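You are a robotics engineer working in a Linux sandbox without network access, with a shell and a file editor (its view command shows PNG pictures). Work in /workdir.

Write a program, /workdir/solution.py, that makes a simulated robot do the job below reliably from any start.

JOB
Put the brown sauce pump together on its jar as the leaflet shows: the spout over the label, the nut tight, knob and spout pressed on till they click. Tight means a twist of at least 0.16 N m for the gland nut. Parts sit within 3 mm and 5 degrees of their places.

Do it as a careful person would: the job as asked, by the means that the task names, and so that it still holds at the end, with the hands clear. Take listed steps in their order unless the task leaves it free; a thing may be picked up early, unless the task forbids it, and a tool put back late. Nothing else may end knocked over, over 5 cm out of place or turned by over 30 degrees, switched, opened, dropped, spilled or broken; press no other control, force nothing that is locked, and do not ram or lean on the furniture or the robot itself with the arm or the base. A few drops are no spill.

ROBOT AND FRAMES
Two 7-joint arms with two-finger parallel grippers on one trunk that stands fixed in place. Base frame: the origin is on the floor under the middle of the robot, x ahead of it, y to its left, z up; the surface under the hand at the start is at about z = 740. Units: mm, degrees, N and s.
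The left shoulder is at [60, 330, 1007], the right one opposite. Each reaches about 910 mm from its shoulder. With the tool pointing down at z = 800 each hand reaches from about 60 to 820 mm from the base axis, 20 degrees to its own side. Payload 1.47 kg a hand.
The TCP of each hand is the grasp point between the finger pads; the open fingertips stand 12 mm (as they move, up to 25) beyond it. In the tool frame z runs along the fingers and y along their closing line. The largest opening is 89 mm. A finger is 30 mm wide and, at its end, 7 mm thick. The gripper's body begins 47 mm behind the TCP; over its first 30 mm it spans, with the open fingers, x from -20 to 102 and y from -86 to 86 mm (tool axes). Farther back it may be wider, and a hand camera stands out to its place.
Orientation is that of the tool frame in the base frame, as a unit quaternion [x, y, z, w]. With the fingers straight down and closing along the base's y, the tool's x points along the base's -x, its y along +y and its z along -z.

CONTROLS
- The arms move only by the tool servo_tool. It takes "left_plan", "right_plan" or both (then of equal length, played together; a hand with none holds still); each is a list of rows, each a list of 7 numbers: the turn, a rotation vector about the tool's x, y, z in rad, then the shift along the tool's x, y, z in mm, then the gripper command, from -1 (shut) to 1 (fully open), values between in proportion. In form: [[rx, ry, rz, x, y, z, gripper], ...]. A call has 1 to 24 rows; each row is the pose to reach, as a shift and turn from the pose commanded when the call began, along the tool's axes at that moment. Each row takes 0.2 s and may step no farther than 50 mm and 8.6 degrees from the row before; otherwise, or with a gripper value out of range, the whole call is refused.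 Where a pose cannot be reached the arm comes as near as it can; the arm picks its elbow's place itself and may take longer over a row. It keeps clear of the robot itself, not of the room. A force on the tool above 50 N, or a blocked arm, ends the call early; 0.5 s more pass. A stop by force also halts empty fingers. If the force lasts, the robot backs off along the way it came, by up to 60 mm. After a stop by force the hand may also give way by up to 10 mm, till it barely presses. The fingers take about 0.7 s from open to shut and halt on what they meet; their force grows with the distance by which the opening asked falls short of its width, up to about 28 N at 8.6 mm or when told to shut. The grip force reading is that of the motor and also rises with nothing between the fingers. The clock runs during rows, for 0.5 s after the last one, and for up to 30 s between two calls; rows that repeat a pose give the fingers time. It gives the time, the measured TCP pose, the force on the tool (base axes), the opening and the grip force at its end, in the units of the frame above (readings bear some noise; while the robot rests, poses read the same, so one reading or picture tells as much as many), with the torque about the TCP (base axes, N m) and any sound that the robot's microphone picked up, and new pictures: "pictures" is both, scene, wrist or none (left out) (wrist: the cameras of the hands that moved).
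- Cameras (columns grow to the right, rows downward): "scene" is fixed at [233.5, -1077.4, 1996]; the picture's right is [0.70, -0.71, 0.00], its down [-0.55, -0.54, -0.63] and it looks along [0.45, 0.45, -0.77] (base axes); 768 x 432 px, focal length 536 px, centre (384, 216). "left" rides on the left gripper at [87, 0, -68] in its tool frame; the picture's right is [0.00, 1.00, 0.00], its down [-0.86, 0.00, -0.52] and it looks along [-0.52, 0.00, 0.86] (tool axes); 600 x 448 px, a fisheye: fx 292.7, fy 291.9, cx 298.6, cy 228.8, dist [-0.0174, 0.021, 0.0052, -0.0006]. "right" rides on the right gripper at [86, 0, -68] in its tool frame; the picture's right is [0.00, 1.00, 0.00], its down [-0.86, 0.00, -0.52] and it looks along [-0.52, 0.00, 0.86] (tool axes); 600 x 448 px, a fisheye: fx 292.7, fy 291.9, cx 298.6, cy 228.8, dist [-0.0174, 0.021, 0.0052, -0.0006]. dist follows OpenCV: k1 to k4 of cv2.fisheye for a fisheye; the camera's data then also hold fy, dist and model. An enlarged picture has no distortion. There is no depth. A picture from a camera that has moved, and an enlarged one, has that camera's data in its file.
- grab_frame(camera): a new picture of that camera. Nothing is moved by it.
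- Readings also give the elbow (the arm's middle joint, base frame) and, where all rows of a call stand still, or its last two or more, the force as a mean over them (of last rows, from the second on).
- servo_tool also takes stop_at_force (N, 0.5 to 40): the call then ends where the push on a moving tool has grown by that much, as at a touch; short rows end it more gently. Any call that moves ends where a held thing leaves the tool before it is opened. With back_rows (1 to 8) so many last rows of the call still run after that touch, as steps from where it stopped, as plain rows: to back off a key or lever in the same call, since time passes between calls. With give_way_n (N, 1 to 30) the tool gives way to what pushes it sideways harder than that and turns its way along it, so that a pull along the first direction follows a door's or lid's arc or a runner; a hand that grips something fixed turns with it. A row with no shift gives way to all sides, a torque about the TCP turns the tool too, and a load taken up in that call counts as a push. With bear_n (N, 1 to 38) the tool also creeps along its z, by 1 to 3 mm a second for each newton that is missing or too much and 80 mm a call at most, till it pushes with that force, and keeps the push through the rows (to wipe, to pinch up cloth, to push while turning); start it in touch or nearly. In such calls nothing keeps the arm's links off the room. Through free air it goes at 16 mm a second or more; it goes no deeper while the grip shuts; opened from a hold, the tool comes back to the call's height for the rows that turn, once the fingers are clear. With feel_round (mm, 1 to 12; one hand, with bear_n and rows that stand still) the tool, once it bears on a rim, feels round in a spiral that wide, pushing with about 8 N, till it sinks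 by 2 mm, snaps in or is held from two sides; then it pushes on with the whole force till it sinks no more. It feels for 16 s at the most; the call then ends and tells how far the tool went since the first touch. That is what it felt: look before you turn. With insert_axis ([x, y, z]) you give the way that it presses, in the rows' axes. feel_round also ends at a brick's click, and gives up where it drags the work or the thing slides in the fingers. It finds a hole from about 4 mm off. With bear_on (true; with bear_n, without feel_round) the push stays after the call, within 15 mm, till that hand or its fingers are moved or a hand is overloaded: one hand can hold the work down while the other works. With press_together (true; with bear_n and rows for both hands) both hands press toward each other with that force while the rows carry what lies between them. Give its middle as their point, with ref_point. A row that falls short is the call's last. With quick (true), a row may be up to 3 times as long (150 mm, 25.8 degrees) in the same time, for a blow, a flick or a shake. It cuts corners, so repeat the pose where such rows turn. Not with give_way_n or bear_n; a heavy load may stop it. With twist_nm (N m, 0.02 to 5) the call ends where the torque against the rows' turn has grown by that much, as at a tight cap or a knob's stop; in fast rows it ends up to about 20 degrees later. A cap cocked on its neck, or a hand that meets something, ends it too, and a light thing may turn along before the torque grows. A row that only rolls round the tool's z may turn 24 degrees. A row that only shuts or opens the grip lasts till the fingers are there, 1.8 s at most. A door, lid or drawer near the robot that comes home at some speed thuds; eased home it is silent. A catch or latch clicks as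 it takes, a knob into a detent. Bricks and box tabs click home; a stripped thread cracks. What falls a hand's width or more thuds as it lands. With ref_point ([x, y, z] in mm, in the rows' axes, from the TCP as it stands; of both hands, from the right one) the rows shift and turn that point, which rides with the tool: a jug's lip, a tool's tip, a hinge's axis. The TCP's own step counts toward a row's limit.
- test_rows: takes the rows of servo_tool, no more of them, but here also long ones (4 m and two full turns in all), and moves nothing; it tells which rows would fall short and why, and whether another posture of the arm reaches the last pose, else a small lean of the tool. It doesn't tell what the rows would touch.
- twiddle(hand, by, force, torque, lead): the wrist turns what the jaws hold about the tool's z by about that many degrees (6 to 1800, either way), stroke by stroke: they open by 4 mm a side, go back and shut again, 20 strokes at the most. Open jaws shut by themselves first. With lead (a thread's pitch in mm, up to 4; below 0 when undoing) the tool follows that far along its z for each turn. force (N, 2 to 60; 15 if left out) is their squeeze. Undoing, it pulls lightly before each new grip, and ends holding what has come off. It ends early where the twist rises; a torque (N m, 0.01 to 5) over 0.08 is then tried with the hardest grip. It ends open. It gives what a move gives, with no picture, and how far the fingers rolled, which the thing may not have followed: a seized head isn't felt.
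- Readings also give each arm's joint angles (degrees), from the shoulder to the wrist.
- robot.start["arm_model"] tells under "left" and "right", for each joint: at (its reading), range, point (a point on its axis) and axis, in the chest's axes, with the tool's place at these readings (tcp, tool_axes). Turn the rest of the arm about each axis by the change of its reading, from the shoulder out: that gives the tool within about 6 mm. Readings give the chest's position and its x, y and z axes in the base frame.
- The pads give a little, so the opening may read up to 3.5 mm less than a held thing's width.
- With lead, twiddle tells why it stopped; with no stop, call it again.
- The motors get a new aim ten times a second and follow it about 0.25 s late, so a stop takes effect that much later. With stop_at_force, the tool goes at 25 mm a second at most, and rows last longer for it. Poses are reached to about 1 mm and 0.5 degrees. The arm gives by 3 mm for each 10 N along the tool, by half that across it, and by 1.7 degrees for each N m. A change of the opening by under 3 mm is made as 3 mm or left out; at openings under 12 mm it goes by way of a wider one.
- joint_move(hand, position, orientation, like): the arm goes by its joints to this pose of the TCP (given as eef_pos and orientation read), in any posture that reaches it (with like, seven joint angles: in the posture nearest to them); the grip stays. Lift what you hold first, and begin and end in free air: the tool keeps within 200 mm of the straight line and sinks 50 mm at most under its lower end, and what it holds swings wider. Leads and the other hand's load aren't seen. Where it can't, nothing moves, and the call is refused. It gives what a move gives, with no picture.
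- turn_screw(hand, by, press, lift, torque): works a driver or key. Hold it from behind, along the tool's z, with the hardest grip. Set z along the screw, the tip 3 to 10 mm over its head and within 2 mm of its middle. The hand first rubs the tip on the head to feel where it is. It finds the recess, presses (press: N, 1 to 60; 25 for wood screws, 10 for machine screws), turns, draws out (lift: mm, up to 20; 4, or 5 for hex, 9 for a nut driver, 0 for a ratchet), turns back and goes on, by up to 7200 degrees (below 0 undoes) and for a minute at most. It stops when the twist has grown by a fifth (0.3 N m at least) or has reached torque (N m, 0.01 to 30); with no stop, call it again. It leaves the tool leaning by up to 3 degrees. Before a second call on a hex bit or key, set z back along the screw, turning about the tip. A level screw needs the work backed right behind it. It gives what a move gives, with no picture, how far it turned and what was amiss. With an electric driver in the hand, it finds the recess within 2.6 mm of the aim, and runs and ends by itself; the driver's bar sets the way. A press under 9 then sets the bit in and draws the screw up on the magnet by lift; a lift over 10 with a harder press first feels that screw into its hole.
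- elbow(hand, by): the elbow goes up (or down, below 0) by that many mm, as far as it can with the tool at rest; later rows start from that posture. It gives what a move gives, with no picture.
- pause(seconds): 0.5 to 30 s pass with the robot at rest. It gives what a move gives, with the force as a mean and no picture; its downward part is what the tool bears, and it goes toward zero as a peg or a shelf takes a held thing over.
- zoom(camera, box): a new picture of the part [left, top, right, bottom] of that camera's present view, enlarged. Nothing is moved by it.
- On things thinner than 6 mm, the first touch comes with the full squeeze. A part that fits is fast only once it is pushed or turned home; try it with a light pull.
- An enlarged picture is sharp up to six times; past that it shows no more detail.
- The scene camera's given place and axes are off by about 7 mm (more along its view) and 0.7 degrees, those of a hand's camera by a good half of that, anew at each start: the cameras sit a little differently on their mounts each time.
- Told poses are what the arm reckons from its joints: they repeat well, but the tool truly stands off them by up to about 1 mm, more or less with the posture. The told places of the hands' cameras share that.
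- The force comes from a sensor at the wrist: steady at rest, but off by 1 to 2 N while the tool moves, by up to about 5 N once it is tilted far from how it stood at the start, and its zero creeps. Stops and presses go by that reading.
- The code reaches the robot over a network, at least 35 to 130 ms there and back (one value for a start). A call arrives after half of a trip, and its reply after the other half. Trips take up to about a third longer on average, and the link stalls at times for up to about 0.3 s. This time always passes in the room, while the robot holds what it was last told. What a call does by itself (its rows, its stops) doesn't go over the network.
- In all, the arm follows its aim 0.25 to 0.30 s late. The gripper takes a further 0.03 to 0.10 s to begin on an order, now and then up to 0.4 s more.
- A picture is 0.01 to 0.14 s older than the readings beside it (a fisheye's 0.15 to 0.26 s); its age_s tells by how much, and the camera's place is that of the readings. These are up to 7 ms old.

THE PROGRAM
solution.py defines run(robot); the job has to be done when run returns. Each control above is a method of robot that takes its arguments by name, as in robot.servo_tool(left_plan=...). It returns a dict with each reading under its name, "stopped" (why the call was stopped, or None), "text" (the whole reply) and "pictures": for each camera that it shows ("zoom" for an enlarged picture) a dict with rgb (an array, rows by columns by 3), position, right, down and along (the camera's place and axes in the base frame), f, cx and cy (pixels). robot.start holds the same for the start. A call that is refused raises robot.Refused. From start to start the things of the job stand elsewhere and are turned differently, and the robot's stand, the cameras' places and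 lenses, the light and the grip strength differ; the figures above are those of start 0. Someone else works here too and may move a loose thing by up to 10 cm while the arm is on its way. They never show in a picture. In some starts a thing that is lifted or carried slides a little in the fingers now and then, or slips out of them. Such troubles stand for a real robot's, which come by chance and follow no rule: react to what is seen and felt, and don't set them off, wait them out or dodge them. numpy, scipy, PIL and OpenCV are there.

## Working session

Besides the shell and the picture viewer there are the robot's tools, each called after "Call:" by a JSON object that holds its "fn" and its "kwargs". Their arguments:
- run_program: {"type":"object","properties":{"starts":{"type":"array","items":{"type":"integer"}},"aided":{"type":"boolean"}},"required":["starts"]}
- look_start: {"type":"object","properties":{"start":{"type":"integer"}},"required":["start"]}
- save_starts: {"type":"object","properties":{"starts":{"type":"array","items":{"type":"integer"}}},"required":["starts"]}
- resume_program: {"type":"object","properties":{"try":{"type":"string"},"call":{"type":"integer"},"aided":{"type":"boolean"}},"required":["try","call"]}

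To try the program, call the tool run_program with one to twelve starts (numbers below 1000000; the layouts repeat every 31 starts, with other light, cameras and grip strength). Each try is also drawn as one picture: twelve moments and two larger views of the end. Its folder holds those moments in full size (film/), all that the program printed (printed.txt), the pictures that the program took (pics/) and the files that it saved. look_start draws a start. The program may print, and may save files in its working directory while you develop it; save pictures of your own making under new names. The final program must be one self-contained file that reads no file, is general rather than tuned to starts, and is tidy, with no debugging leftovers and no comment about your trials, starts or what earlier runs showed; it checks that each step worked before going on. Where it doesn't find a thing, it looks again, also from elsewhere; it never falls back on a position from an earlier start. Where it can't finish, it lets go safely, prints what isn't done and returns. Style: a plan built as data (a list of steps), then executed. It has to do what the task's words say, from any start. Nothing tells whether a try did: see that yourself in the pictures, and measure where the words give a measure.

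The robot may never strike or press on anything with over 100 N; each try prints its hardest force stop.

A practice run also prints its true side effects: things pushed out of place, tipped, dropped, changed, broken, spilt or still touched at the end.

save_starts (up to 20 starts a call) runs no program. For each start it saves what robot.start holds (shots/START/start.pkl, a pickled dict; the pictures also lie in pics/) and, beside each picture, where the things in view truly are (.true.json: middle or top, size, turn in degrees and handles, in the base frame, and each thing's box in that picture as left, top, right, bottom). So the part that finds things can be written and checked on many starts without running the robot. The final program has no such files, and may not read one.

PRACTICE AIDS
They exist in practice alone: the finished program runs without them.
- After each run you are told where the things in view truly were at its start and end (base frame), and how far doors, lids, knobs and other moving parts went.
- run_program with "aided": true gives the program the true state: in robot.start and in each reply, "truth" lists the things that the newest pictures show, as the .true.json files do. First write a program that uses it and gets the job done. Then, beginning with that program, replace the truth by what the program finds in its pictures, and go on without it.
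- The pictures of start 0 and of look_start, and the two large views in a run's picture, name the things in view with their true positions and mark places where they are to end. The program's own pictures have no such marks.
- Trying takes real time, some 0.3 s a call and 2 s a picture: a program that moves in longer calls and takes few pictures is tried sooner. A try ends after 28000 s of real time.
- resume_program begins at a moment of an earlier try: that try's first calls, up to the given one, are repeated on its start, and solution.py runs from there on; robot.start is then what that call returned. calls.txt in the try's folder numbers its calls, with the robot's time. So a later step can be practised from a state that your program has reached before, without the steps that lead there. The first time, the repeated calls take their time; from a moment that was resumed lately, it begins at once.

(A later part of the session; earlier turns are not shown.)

Call:
{"fn": "run_program", "kwargs": {"starts": [0,2,4,5], "aided": true}}

```text
start 0: the program ran to its end; ended at 1028 s after 634 calls; force stops 0; side effects: none; picture: runs/033_start0/film.png
truly, at the start (base frame, mm): brown sauce jar middle [571.0, 136.0, 787.0], turned 135.0 degrees; sauce pump lid middle [647.0, 371.0, 774.0], turned -92.0 degrees; barrel seal middle [467.0, -86.0, 765.0], turned -76.0 degrees; pump barrel middle [448.0, 404.0, 797.0], turned 165.0 degrees; valve ball middle [511.0, 345.0, 774.0], turned -92.0 degrees; pump spring middle [594.0, -183.0, 790.0], turned -76.0 degrees; pump plunger middle [682.0, -162.0, 795.0], turned -76.0 degrees; rod guide middle [484.0, -154.0, 768.0], turned -76.0 degrees; gland nut middle [545.0, -87.0, 780.0], turned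 -76.0 degrees; plunger knob middle [505.0, -219.0, 774.0], turned -76.0 degrees; pump spout middle [630.0, -61.0, 784.0], turned -76.0 degrees; blue peg board middle [581.0, -130.0, 761.0], turned -76.0 degrees; blue drying board middle [602.0, 392.0, 754.0], turned -92.0 degrees
truly, at the end (base frame, mm): brown sauce jar middle [396.0, 46.0, 787.0], turned -90.0 degrees; sauce pump lid middle [396.0, 47.0, 841.0], turned -91.0 degrees; pump plunger middle [419.0, 47.0, 873.0], turned -69.0 degrees; rod guide middle [419.0, 47.0, 874.0], turned -101.0 degrees; gland nut middle [418.0, 46.0, 867.0], turned -8.0 degrees; plunger knob middle [419.0, 47.0, 925.0], turned -58.0 degrees; pump spout middle [325.0, 48.0, 878.0], turned -91.0 degrees; blue drying board middle [602.0, 392.0, 754.0], turned -92.0 degrees; blue peg board middle [581.0, -130.0, 761.0], turned -76.0 degrees
lay the lid on the jar: the fingers missed the lid
hang the barrel in the seal: the barrel has slipped out of the fingers
put the spring in the barrel: the spring has slipped out of the fingers
press the knob on: the knob has slipped out of the fingers
The pump is put together.

start 2: the program ran to its end; ended at 1364 s after 937 calls; force stops 0; side effects: pump ball on the floor; picture: runs/033_start2/film.png
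truly, at the start (base frame, mm): brown sauce jar middle [648.0, 131.0, 787.0], turned 171.0 degrees; sauce pump lid middle [674.0, 333.0, 774.0], turned -91.0 degrees; barrel seal middle [521.0, -121.0, 765.0], turned -87.0 degrees; pump barrel middle [502.0, 480.0, 797.0], turned 62.0 degrees; valve ball middle [538.0, 306.0, 774.0], turned -91.0 degrees; pump spring middle [628.0, -241.0, 790.0], turned -87.0 degrees; pump plunger middle [718.0, -236.0, 795.0], turned -87.0 degrees; rod guide middle [525.0, -191.0, 768.0], turned -87.0 degrees; gland nut middle [597.0, -137.0, 780.0], turned -87.0 degrees; plunger knob middle [534.0, -259.0, 774.0], turned -87.0 degrees; pump spout middle [685.0, -127.0, 784.0], turned -87.0 degrees; blue peg board middle [625.0, -186.0, 761.0], turned -87.0 degrees; blue drying board middle [629.0, 354.0, 754.0], turned -91.0 degrees
truly, at the end (base frame, mm): brown sauce jar middle [395.0, 36.0, 787.0], turned -90.0 degrees; sauce pump lid middle [395.0, 36.0, 841.0], turned -90.0 degrees; barrel seal middle [418.0, 36.0, 852.0], turned -5.0 degrees; pump barrel middle [417.0, 36.0, 815.0], turned 36.0 degrees; valve ball middle [31.0, 319.0, 7.0], turned -64.0 degrees; pump spring middle [630.0, -237.0, 790.0], turned -88.0 degrees; pump plunger middle [720.0, -234.0, 795.0], turned -88.0 degrees; rod guide middle [528.0, -185.0, 768.0], turned -88.0 degrees; gland nut middle [603.0, -132.0, 780.0], turned -88.0 degrees; plunger knob middle [536.0, -253.0, 774.0], turned -88.0 degrees; pump spout middle [690.0, -124.0, 784.0], turned -88.0 degrees; blue drying board middle [629.0, 354.0, 754.0], turned -91.0 degrees; blue peg board middle [628.0, -181.0, 761.0], turned -88.0 degrees
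lay the lid on the jar: the lid has slipped out of the fingers
put the seal in the neck: the fingers missed the seal
put the seal in the neck: the fingers met something above the seal
put the seal in the neck: the fingers met something above the seal
drop the ball in the barrel: the ball is not to be seen
drop the ball in the barrel: the ball is not to be seen
drop the ball in the barrel: the ball is not to be seen
drop the ball in the barrel: the ball is not to be seen
drop the ball in the barrel: the ball is not to be seen
drop the ball in the barrel: the ball is not to be seen
Not done: drop the ball in the barrel; put the spring in the barrel; stand the plunger on the spring; slide the guide down the rod; set the nut on the neck; tighten the nut; press the knob on; press the spout in; take the hands away

start 4: the program ran to its end; ended at 1127 s after 788 calls; force stops 0; side effects: none; picture: runs/033_start4/film.png
truly, at the start (base frame, mm): brown sauce jar middle [682.0, -28.0, 787.0], turned 95.0 degrees; sauce pump lid middle [705.0, 230.0, 774.0], turned -90.0 degrees; barrel seal middle [520.0, -154.0, 765.0], turned -88.0 degrees; pump barrel middle [376.0, 303.0, 797.0], turned 0.0 degrees; valve ball middle [570.0, 200.0, 774.0], turned -90.0 degrees; pump spring middle [625.0, -275.0, 790.0], turned -88.0 degrees; pump plunger middle [715.0, -271.0, 795.0], turned -88.0 degrees; rod guide middle [523.0, -224.0, 768.0], turned -88.0 degrees; gland nut middle [596.0, -171.0, 780.0], turned -88.0 degrees; plunger knob middle [531.0, -291.0, 774.0], turned -88.0 degrees; pump spout middle [684.0, -162.0, 784.0], turned -88.0 degrees; blue peg board middle [623.0, -220.0, 761.0], turned -88.0 degrees; blue drying board middle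 [660.0, 250.0, 754.0], turned -90.0 degrees
truly, at the end (base frame, mm): brown sauce jar middle [395.0, 36.0, 787.0], turned -90.0 degrees; sauce pump lid middle [396.0, 36.0, 841.0], turned -90.0 degrees; barrel seal middle [418.0, 36.0, 852.0], turned -91.0 degrees; pump barrel middle [419.0, 36.0, 815.0], turned 10.0 degrees; pump spring middle [625.0, -275.0, 790.0], turned -88.0 degrees; pump plunger middle [715.0, -271.0, 795.0], turned -88.0 degrees; rod guide middle [523.0, -224.0, 768.0], turned -88.0 degrees; gland nut middle [596.0, -171.0, 780.0], turned -88.0 degrees; plunger knob middle [531.0, -291.0, 774.0], turned -88.0 degrees; pump spout middle [684.0, -162.0, 784.0], turned -88.0 degrees; blue peg board middle [623.0, -220.0, 761.0], turned -88.0 degrees; blue drying board middle [660.0, 250.0, 754.0], turned -90.0 degrees
hang the barrel in the seal: the barrel has slipped out of the fingers
drop the ball in the barrel: the ball has slipped out of the fingers
drop the ball in the barrel: the ball is not to be seen
drop the ball in the barrel: the ball is not to be seen
drop the ball in the barrel: the ball is not to be seen
drop the ball in the barrel: the ball is not to be seen
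drop the ball in the barrel: the ball is not to be seen
Not done: drop the ball in the barrel; put the spring in the barrel; stand the plunger on the spring; slide the guide down the rod; set the nut on the neck; tighten the nut; press the knob on; press the spout in; take the hands away

start 5: the program ran to its end; ended at 765 s after 496 calls; force stops 0; side effects: pump ball on the floor; picture: runs/033_start5/film.png
truly, at the start (base frame, mm): brown sauce jar middle [649.0, -72.0, 787.0], turned 88.0 degrees; sauce pump lid middle [717.0, 170.0, 774.0], turned -71.0 degrees; barrel seal middle [564.0, -215.0, 765.0], turned -84.0 degrees; pump barrel middle [502.0, 249.0, 797.0], turned -52.0 degrees; valve ball middle [598.0, 99.0, 774.0], turned -71.0 degrees; pump spring middle [677.0, -328.0, 790.0], turned -84.0 degrees; pump plunger middle [766.0, -319.0, 795.0], turned -84.0 degrees; rod guide middle [571.0, -285.0, 768.0], turned -84.0 degrees; gland nut middle [641.0, -227.0, 780.0], turned -84.0 degrees; plunger knob middle [584.0, -352.0, 774.0], turned -84.0 degrees; pump spout middle [728.0, -212.0, 784.0], turned -84.0 degrees; blue drying board middle [668.0, 175.0, 754.0], turned -71.0 degrees; blue peg board middle [671.0, -274.0, 761.0], turned -84.0 degrees
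truly, at the end (base frame, mm): brown sauce jar middle [394.0, 36.0, 787.0], turned -89.0 degrees; sauce pump lid middle [394.0, 36.0, 841.0], turned -89.0 degrees; barrel seal middle [415.0, 37.0, 852.0], turned 98.0 degrees; pump barrel middle [415.0, 36.0, 815.0], turned -52.0 degrees; pump spring middle [677.0, -328.0, 790.0], turned -84.0 degrees; pump plunger middle [766.0, -319.0, 795.0], turned -84.0 degrees; rod guide middle [571.0, -285.0, 768.0], turned -84.0 degrees; gland nut middle [641.0, -227.0, 780.0], turned -84.0 degrees; plunger knob middle [584.0, -352.0, 774.0], turned -84.0 degrees; pump spout middle [728.0, -212.0, 784.0], turned -84.0 degrees; blue peg board middle [671.0, -274.0, 761.0], turned -84.0 degrees; blue drying board middle [668.0, 175.0, 754.0], turned -71.0 degrees
lay the lid on the jar: the lid has slipped out of the fingers
put the seal in the neck: the seal has slipped out of the fingers
drop the ball in the barrel: the ball has slipped out of the fingers
drop the ball in the barrel: the fingers met something above the ball
drop the ball in the barrel: the fingers met something above the ball
drop the ball in the barrel: the fingers met something above the ball
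drop the ball in the barrel: the fingers met something above the ball
drop the ball in the barrel: the fingers met something above the ball
Not done: drop the ball in the barrel; put the spring in the barrel; stand the plunger on the spring; slide the guide down the rod; set the nut on the neck; tighten the nut; press the knob on; press the spout in; take the hands away
```

```bash
cd /workdir; python3 dev/sm.py 033 | head -150; wc -l dev/*.py
```

```text
##### 033_start0
[170 #112] !! SETBACK the fingers missed the lid
[209 #139]    examine v16 lid at [644. 373. 775.] -> none [649.4 375.5 769.4] tilt 8 sup 0.05 n 1955 TRUE [654.0, 438.0, 774.0] tilt 0 2s
[239 #154]    examine v18 lid at [653. 440. 774.] -> OK [654.6 438.3 774. ] tilt 0 sup 0.68 n 1945 TRUE [654.0, 438.0, 774.0] tilt 0 4s
[270 #166] lay the lid on the jar | held v19 0.64 tilt 5
[368 #240] !! DROPPED barrel [435.3 258.7 890.7]
[414 #270]    examine v31 barrel at [435. 281. 776.] -> OK [438.8 284.6 797.5] tilt 0 sup 0.78 n 1353 TRUE [438.0, 284.0, 797.0] tilt 0 8s
[525 #340] !! DROPPED spring [ 563.5 -143.4 898.7]
[567 #370]    examine v45 spring at [ 578. -161. 790.] -> OK [ 577.1 -161.7 789.5] tilt 0 sup 0.81 n 636 TRUE [577.0, -162.0, 790.0] tilt 0 2s
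[872 #531] !! DROPPED knob [ 505.6 -218.6 897.3]
[912 #558]    examine v72 knob at [ 506. -219. 774.] -> OK [ 504.3 -227. 773.8] tilt 0 sup 0.97 n 356 TRUE [504.0, -227.0, 774.0] tilt 0 3s
[1028 #634] END
   touches spring:1
##### 033_start2
[175 #112] !! DROPPED lid [574. 266. 881.4]
[176 #114] lay the lid on the jar | WORLD ball [538.0, 306.0] z[767.0, 781.0] yaw -91.0 tilt 0 -> [31.0, 319.0] z[-3.0, 17.0] yaw -64.0 tilt 22
[224 #142]    examine v17 lid at [606. 278. 774.] -> OK [607.4 276.9 774. ] tilt 0 sup 0.70 n 1944 TRUE [608.0, 278.0, 774.0] tilt 0 7s
[254 #156] lay the lid on the jar | held v18 0.41 tilt 7
[296 #189] !! SETBACK the fingers missed the seal
[296 #190] put the seal in the neck | WORLD spring [628.0, -241.0] z[760.0, 820.0] yaw -87.0 tilt 0 -> [630.0, -237.0] z[760.0, 820.0] yaw -88.0 tilt 0
[296 #190] put the seal in the neck | WORLD guide [525.0, -191.0] z[760.0, 776.0] yaw -87.0 tilt 0 -> [528.0, -185.0] z[760.0, 776.0] yaw -88.0 tilt 0
[296 #190] put the seal in the neck | WORLD nut [597.0, -137.0] z[760.0, 800.0] yaw -87.0 tilt 0 -> [601.0, -133.0] z[760.0, 800.0] yaw -88.0 tilt 0
[296 #190] put the seal in the neck | WORLD knob [534.0, -259.0] z[760.0, 788.0] yaw -87.0 tilt 0 -> [536.0, -253.0] z[760.0, 788.0] yaw -88.0 tilt 0
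[296 #190] put the seal in the neck | WORLD spout [685.0, -127.0] z[739.0, 829.0] yaw -87.0 tilt 9 -> [690.0, -124.0] z[739.0, 829.0] yaw -88.0 tilt 9
[296 #190] put the seal in the neck | WORLD peg [625.0, -186.0] z[740.0, 782.0] yaw -87.0 tilt 0 -> [628.0, -181.0] z[740.0, 782.0] yaw -88.0 tilt 0
[336 #216]    examine v25 seal at [ 526. -116. 765.] -> none [ 537.3 -139.8 765.9] tilt 160 sup 0.41 n 1132 TRUE [539.0, -142.0, 765.0] tilt 0 3s
[364 #233]    examine v27 seal at [ 538. -143. 765.] -> OK [ 537.8 -142.5 765.2] tilt 0 sup 0.95 n 777 TRUE [539.0, -142.0, 765.0] tilt 0 3s
[371 #235] !! SETBACK the fingers met something above the seal
[408 #261]    examine v31 seal at [ 538. -142. 765.] -> OK [ 537.8 -142.5 765.2] tilt 0 sup 0.94 n 776 TRUE [539.0, -142.0, 765.0] tilt 0 3s
[416 #263] !! SETBACK the fingers met something above the seal
[452 #289]    examine v35 seal at [ 538. -143. 765.] -> OK [ 537.9 -142.3 765.2] tilt 0 sup 0.98 n 780 TRUE [539.0, -142.0, 765.0] tilt 0 3s
[523 #332] hang the barrel in the seal | held v40 0.54 tilt 0
[631 #415]    examine v58 ball at [224. 301. 747.] -> nothing TRUE [31.0, 319.0, 7.0] tilt 22 0s
[652 #429]    examine v59 ball at [ 528. -189. 767.] -> none [ 529. -186.7 767. ] tilt 0 sup 0.32 n 192 TRUE [31.0, 319.0, 7.0] tilt 22 0s
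[675 #443]    examine v60 ball at [ 223. -344. 747.] -> none [ 204.8 -348. 747. ] tilt 0 sup 0.19 n 192 TRUE [31.0, 319.0, 7.0] tilt 22 0s
[696 #457]    examine v61 ball at [225. 357. 747.] -> none [225.5 357.9 747. ] tilt 0 sup 0.09 n 192 TRUE [31.0, 319.0, 7.0] tilt 22 0s
[696 #457] !! SETBACK the ball is not to be seen
[781 #519]    examine v76 ball at [ 225. -343. 747.] -> none [ 206.7 -348.1 747. ] tilt 0 sup 0.21 n 192 TRUE [31.0, 319.0, 7.0] tilt 22 0s
[800 #533]    examine v77 ball at [439. 97. 747.] -> none [445.5 96.5 747. ] tilt 0 sup 0.29 n 17 TRUE [31.0, 319.0, 7.0] tilt 22 0s
[800 #533] !! SETBACK the ball is not to be seen
[882 #593]    examine v92 ball at [ 224. -270. 747.] -> none [ 204.1 -267.8 747. ] tilt 0 sup 0.16 n 192 TRUE [31.0, 319.0, 7.0] tilt 22 0s
[903 #607]    examine v93 ball at [224. 298. 747.] -> nothing TRUE [31.0, 319.0, 7.0] tilt 22 0s
[919 #619]    examine v94 ball at [224. 358. 747.] -> nothing TRUE [31.0, 319.0, 7.0] tilt 22 0s
[940 #633]    examine v95 ball at [ 224. -345. 747.] -> none [ 205.7 -348.6 747. ] tilt 0 sup 0.16 n 192 TRUE [31.0, 319.0, 7.0] tilt 22 0s
[940 #633] !! SETBACK the ball is not to be seen
[1025 #694] drop the ball in the barrel | .  {} p [215.6, 346.7, 910.0] F [-0.6, -0.1, 0.1]  w 88.9 | ["left hand out of reach, approached as far as the arm can: row 2 (row 2: the arm would meet the robot's body; short by 10.0 mm and 0.0 degr
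[1044 #707]    examine v110 ball at [ 223. -270. 747.] -> nothing TRUE [31.0, 319.0, 7.0] tilt 22 0s
[1060 #719]    examine v111 ball at [ 224. -345. 747.] -> none [ 206.8 -362.4 747. ] tilt 0 sup 0.20 n 192 TRUE [31.0, 319.0, 7.0] tilt 22 0s
[1080 #733]    examine v112 ball at [223. 357. 747.] -> nothing TRUE [31.0, 319.0, 7.0] tilt 22 0s
[1080 #733] !! SETBACK the ball is not to be seen
[1166 #795]    examine v127 ball at [ 223. -269. 747.] -> none [ 203.5 -267.1 747. ] tilt 0 sup 0.14 n 192 TRUE [31.0, 319.0, 7.0] tilt 22 0s
[1182 #807]    examine v128 ball at [ 224. -257. 747.] -> none [ 204. -257.4 747. ] tilt 0 sup 0.18 n 192 TRUE [31.0, 319.0, 7.0] tilt 22 0s
[1198 #819]    examine v129 ball at [ 223. -345. 747.] -> none [ 208.4 -345.8 747. ] tilt 0 sup 0.16 n 192 TRUE [31.0, 319.0, 7.0] tilt 22 0s
[1198 #819] !! SETBACK the ball is not to be seen
[1283 #881]    examine v144 ball at [ 224. -270. 747.] -> none [ 204.5 -268.6 747. ] tilt 0 sup 0.15 n 192 TRUE [31.0, 319.0, 7.0] tilt 22 0s
[1298 #893]    examine v145 ball at [ 224. -347. 747.] -> none [ 207.7 -351. 747. ] tilt 0 sup 0.22 n 192 TRUE [31.0, 319.0, 7.0] tilt 22 0s
[1315 #905]    examine v146 ball at [ 527. -182. 767.] -> none [ 529.4 -186.7 767. ] tilt 0 sup 0.30 n 192 TRUE [31.0, 319.0, 7.0] tilt 22 0s
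[1336 #919]    examine v147 ball at [482. 0. 747.] -> nothing TRUE [31.0, 319.0, 7.0] tilt 22 0s
[1354 #932]    examine v148 ball at [225. 357. 747.] -> nothing TRUE [31.0, 319.0, 7.0] tilt 22 0s
[1354 #932] !! SETBACK the ball is not to be seen
[1364 #937] END
   touches 
##### 033_start4
[247 #173] !! DROPPED barrel [379.5 274.6 884.3]
[284 #200]    examine v24 barrel at [376. 303. 798.] -> OK [375.7 300.1 797.5] tilt 0 sup 0.77 n 1293 TRUE [376.0, 300.0, 797.0] tilt 0 5s
[347 #237] !! DROPPED ball [569.8 199.9 875. ]
[385 #264]    examine v33 ball at [569. 200. 774.] -> none [571.2 199.4 767. ] tilt 0 sup 0.63 n 192 TRUE [935.0, 600.0, 747.0] tilt 91 1s
[436 #304]    examine v43 ball at [ 536. -229. 767.] -> none [ 523.8 -224.9 767. ] tilt 0 sup 0.34 n 192 TRUE ? 1s
[453 #316]    examine v44 ball at [ 224. -331. 747.] -> nothing TRUE ? 0s
[473 #330]    examine v45 ball at [226. 366. 747.] -> none [214.3 373.5 747. ] tilt 0 sup 0.17 n 192 TRUE ? 0s
[495 #344]    examine v46 ball at [ 717. -102. 747.] -> none [ 725.1 -104.5 747. ] tilt 0 sup 0.15 n 192 TRUE ? 0s
[495 #344] !! SETBACK the ball is not to be seen
[537 #371]    examine v50 ball at [569. 200. 774.] -> none [569.6 198.6 767. ] tilt 0 sup 0.68 n 192 TRUE ? 1s
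[590 #412]    examine v60 ball at [ 537. -228. 767.] -> none [ 521.6 -226.1 767. ] tilt 0 sup 0.37 n 192 TRUE ? 0s
[613 #426]    examine v61 ball at [ 225. -330. 747.] -> nothing TRUE ? 0s
[629 #438]    examine v62 ball at [ 644. -105. 747.] -> none [ 647.4 -107.5 747. ] tilt 0 sup 0.21 n 192 TRUE ? 0s
[629 #438] !! SETBACK the ball is not to be seen
[672 #466]    examine v66 ball at [569. 200. 774.] -> none [568.9 199.3 767. ] tilt 0 sup 0.65 n 192 TRUE ? 0s
[723 #506]    examine v76 ball at [ 536. -228. 767.] -> none [ 524.4 -224.9 767. ] tilt 0 sup 0.32 n 192 TRUE ? 0s
[739 #518]    examine v77 ball at [ 226. -230. 747.] -> nothing TRUE ? 0s
[758 #531]    examine v78 ball at [226. 372. 747.] -> none [215.1 376. 747. ] tilt 0 sup 0.21 n 192 TRUE ? 0s
[779 #545]    examine v79 ball at [ 225. -329. 747.] -> nothing TRUE ? 0s
[795 #557]    examine v80 ball at [ 716. -101. 747.] -> none [ 721. -105.3 747. ] tilt 0 sup 0.19 n 192 TRUE ? 0s
[795 #557] !! SETBACK the ball is not to be seen
[839 #585]    examine v84 ball at [569. 200. 774.] -> none [569. 199.5 767. ] tilt 0 sup 0.60 n 192 TRUE [935.0, 600.0, 747.0] tilt 91 0s
[891 #625]    examine v94 ball at [ 535. -228. 767.] -> none [ 524.3 -225. 767. ] tilt 0 sup 0.34 n 192 TRUE ? 0s
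[908 #637]    examine v95 ball at [ 225. -227. 747.] -> nothing TRUE ? 0s
[924 #649]    examine v96 ball at [ 226. -331. 747.] -> nothing TRUE ? 0s
[945 #663]    examine v97 ball at [226. 366. 747.] -> none [214.2 373.7 747. ] tilt 0 sup 0.18 n 192 TRUE ? 0s
[945 #663] !! SETBACK the ball is not to be seen
[984 #689]    examine v101 ball at [569. 200. 774.] -> none [569.9 198.4 767. ] tilt 0 sup 0.65 n 192 TRUE [935.0, 600.0, 747.0] tilt 91 1s
[1041 #731]    examine v111 ball at [ 535. -230. 767.] -> none [ 524.4 -224.8 767. ] tilt 0 sup 0.33 n 192 TRUE ? 0s
[1057 #743]    examine v112 ball at [ 225. -328. 747.] -> nothing TRUE ? 0s
[1078 #757]    examine v113 ball at [225. 368. 747.] -> none [209.9 374.3 747. ] tilt 0 sup 0.17 n 192 TRUE ? 0s
[1100 #771]    examine v114 ball at [ 716. -101. 747.] -> nothing TRUE ? 0s
[1118 #784]    examine v115 ball at [227. 390. 747.] -> none [217.9 387.2 747. ] tilt 0 sup 0.16 n 192 TRUE ? 0s
[1118 #784] !! SETBACK the ball is not to be seen
[1127 #788] END
   touches 
##### 033_start5
[161 #107] !! DROPPED lid [542.2 158. 882.2]
[214 #138]    examine v17 lid at [572. 158. 774.] -> OK [571.2 156.7 774. ] tilt 0 sup 0.75 n 1942 TRUE [572.0, 157.0, 774.0] tilt 0 8s
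[246 #152] lay the lid on the jar | held v18 0.33 tilt 5
[292 #184] !! DROPPED seal [479.3 -73.4 892. ]
[339 #215]    examine v26 seal at [ 331. -201. 745.] -> OK [ 328.7 -200.9 745.2] tilt 0 sup 0.98 n 804 TRUE [328.0, -201.0, 745.0] tilt 0 2s
[445 #287] !! DROPPED ball [414.7 35.5 917.6]
[482 #314]    examine v39 ball at [415. 37. 770.] -> none [414.8 36.9 770.2] tilt 0 sup 0.00 n 0 TRUE ? 0s
[555 #363]    examine v49 ball at [252. -18. 747.] -> nothing TRUE ? 0s
[571 #375]    examine v50 ball at [463. 8. 747.] -> OK [454.9 -8.5 747. ] tilt 0 sup 0.53 n 10 TRUE ? 0s
[576 #377] !! SETBACK the fingers met something above the ball
[613 #403]    examine v54 ball at [455. -9. 747.] -> OK [455.6 -7.6 747. ] tilt 0 sup 0.53 n 17 TRUE ? 0s
[619 #405] !! SETBACK the fingers met something above the ball
[655 #431]    examine v58 ball at [456. -8. 747.] -> OK [455.7 -7.1 747. ] tilt 0 sup 0.73 n 15 TRUE ? 0s
[661 #433] !! SETBACK the fingers met something above the ball
[700 #460]    examine v62 ball at [455. -7. 747.] -> OK [455.7 -7.5 747. ] tilt 0 sup 0.62 n 16 TRUE ? 0s
[712 #464] !! SETBACK the fingers met something above the ball
[752 #490]    examine v66 ball at [455. -7. 747.] -> OK [455.5 -7.3 747. ] tilt 0 sup 0.60 n 13 TRUE ? 0s
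[757 #492] !! SETBACK the fingers met something above the ball
[765 #496] END
   touches 
   427 dev/a_vision.py
   387 dev/a_vision_old.py
   164 dev/b_hand.py
    24 dev/c1.py
    34 dev/c2.py
    18 dev/c3.py
   137 dev/c_things.py
   701 dev/d_job.py
    24 dev/dbg.py
    18 dev/e1.py
    10 dev/e10.py
    13 dev/e11.py
    13 dev/e12.py
    16 dev/e13.py
    15 dev/e14.py
    19 dev/e15.py
    15 dev/e16.py
    17 dev/e17.py
    37 dev/e18.py
    22 dev/e19.py
    23 dev/e19a.py
    23 dev/e2.py
    42 dev/e3.py
    25 dev/e4.py
    23 dev/e5.py
    34 dev/e6.py
    44 dev/e7.py
    69 dev/e8.py
    23 dev/e9.py
     8 dev/ed.py
    12 dev/lib.py
    63 dev/lib0.py
    26 dev/lib1.py
    13 dev/mk.py
    12 dev/mont.py
    29 dev/p2.py
   118 dev/p3.py
    13 dev/p4.py
   539 dev/p5.py
    18 dev/p6.py
    83 dev/p7.py
    15 dev/parts0.py
    44 dev/parts1.py
    10 dev/q1.py
    32 dev/q2.py
    21 dev/q3.py
    24 dev/q4.py
     8 dev/q5.py
    19 dev/q6.py
    17 dev/r1.py
    13 dev/r2.py
    28 dev/rect.py
    16 dev/s1.py
    32 dev/s2.py
    33 dev/shapefit.py
    22 dev/sm.py
    20 dev/t1.py
    27 dev/t2.py
    18 dev/t3.py
    23 dev/t4.py
    14 dev/t5.py
     8 dev/t5b.py
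    14 dev/t6.py
    15 dev/t7.py
     8 dev/t8.py
     9 dev/t9.py
     9 dev/v1.py
    10 dev/v2.py
   124 dev/z_dev.py
  3984 total
```

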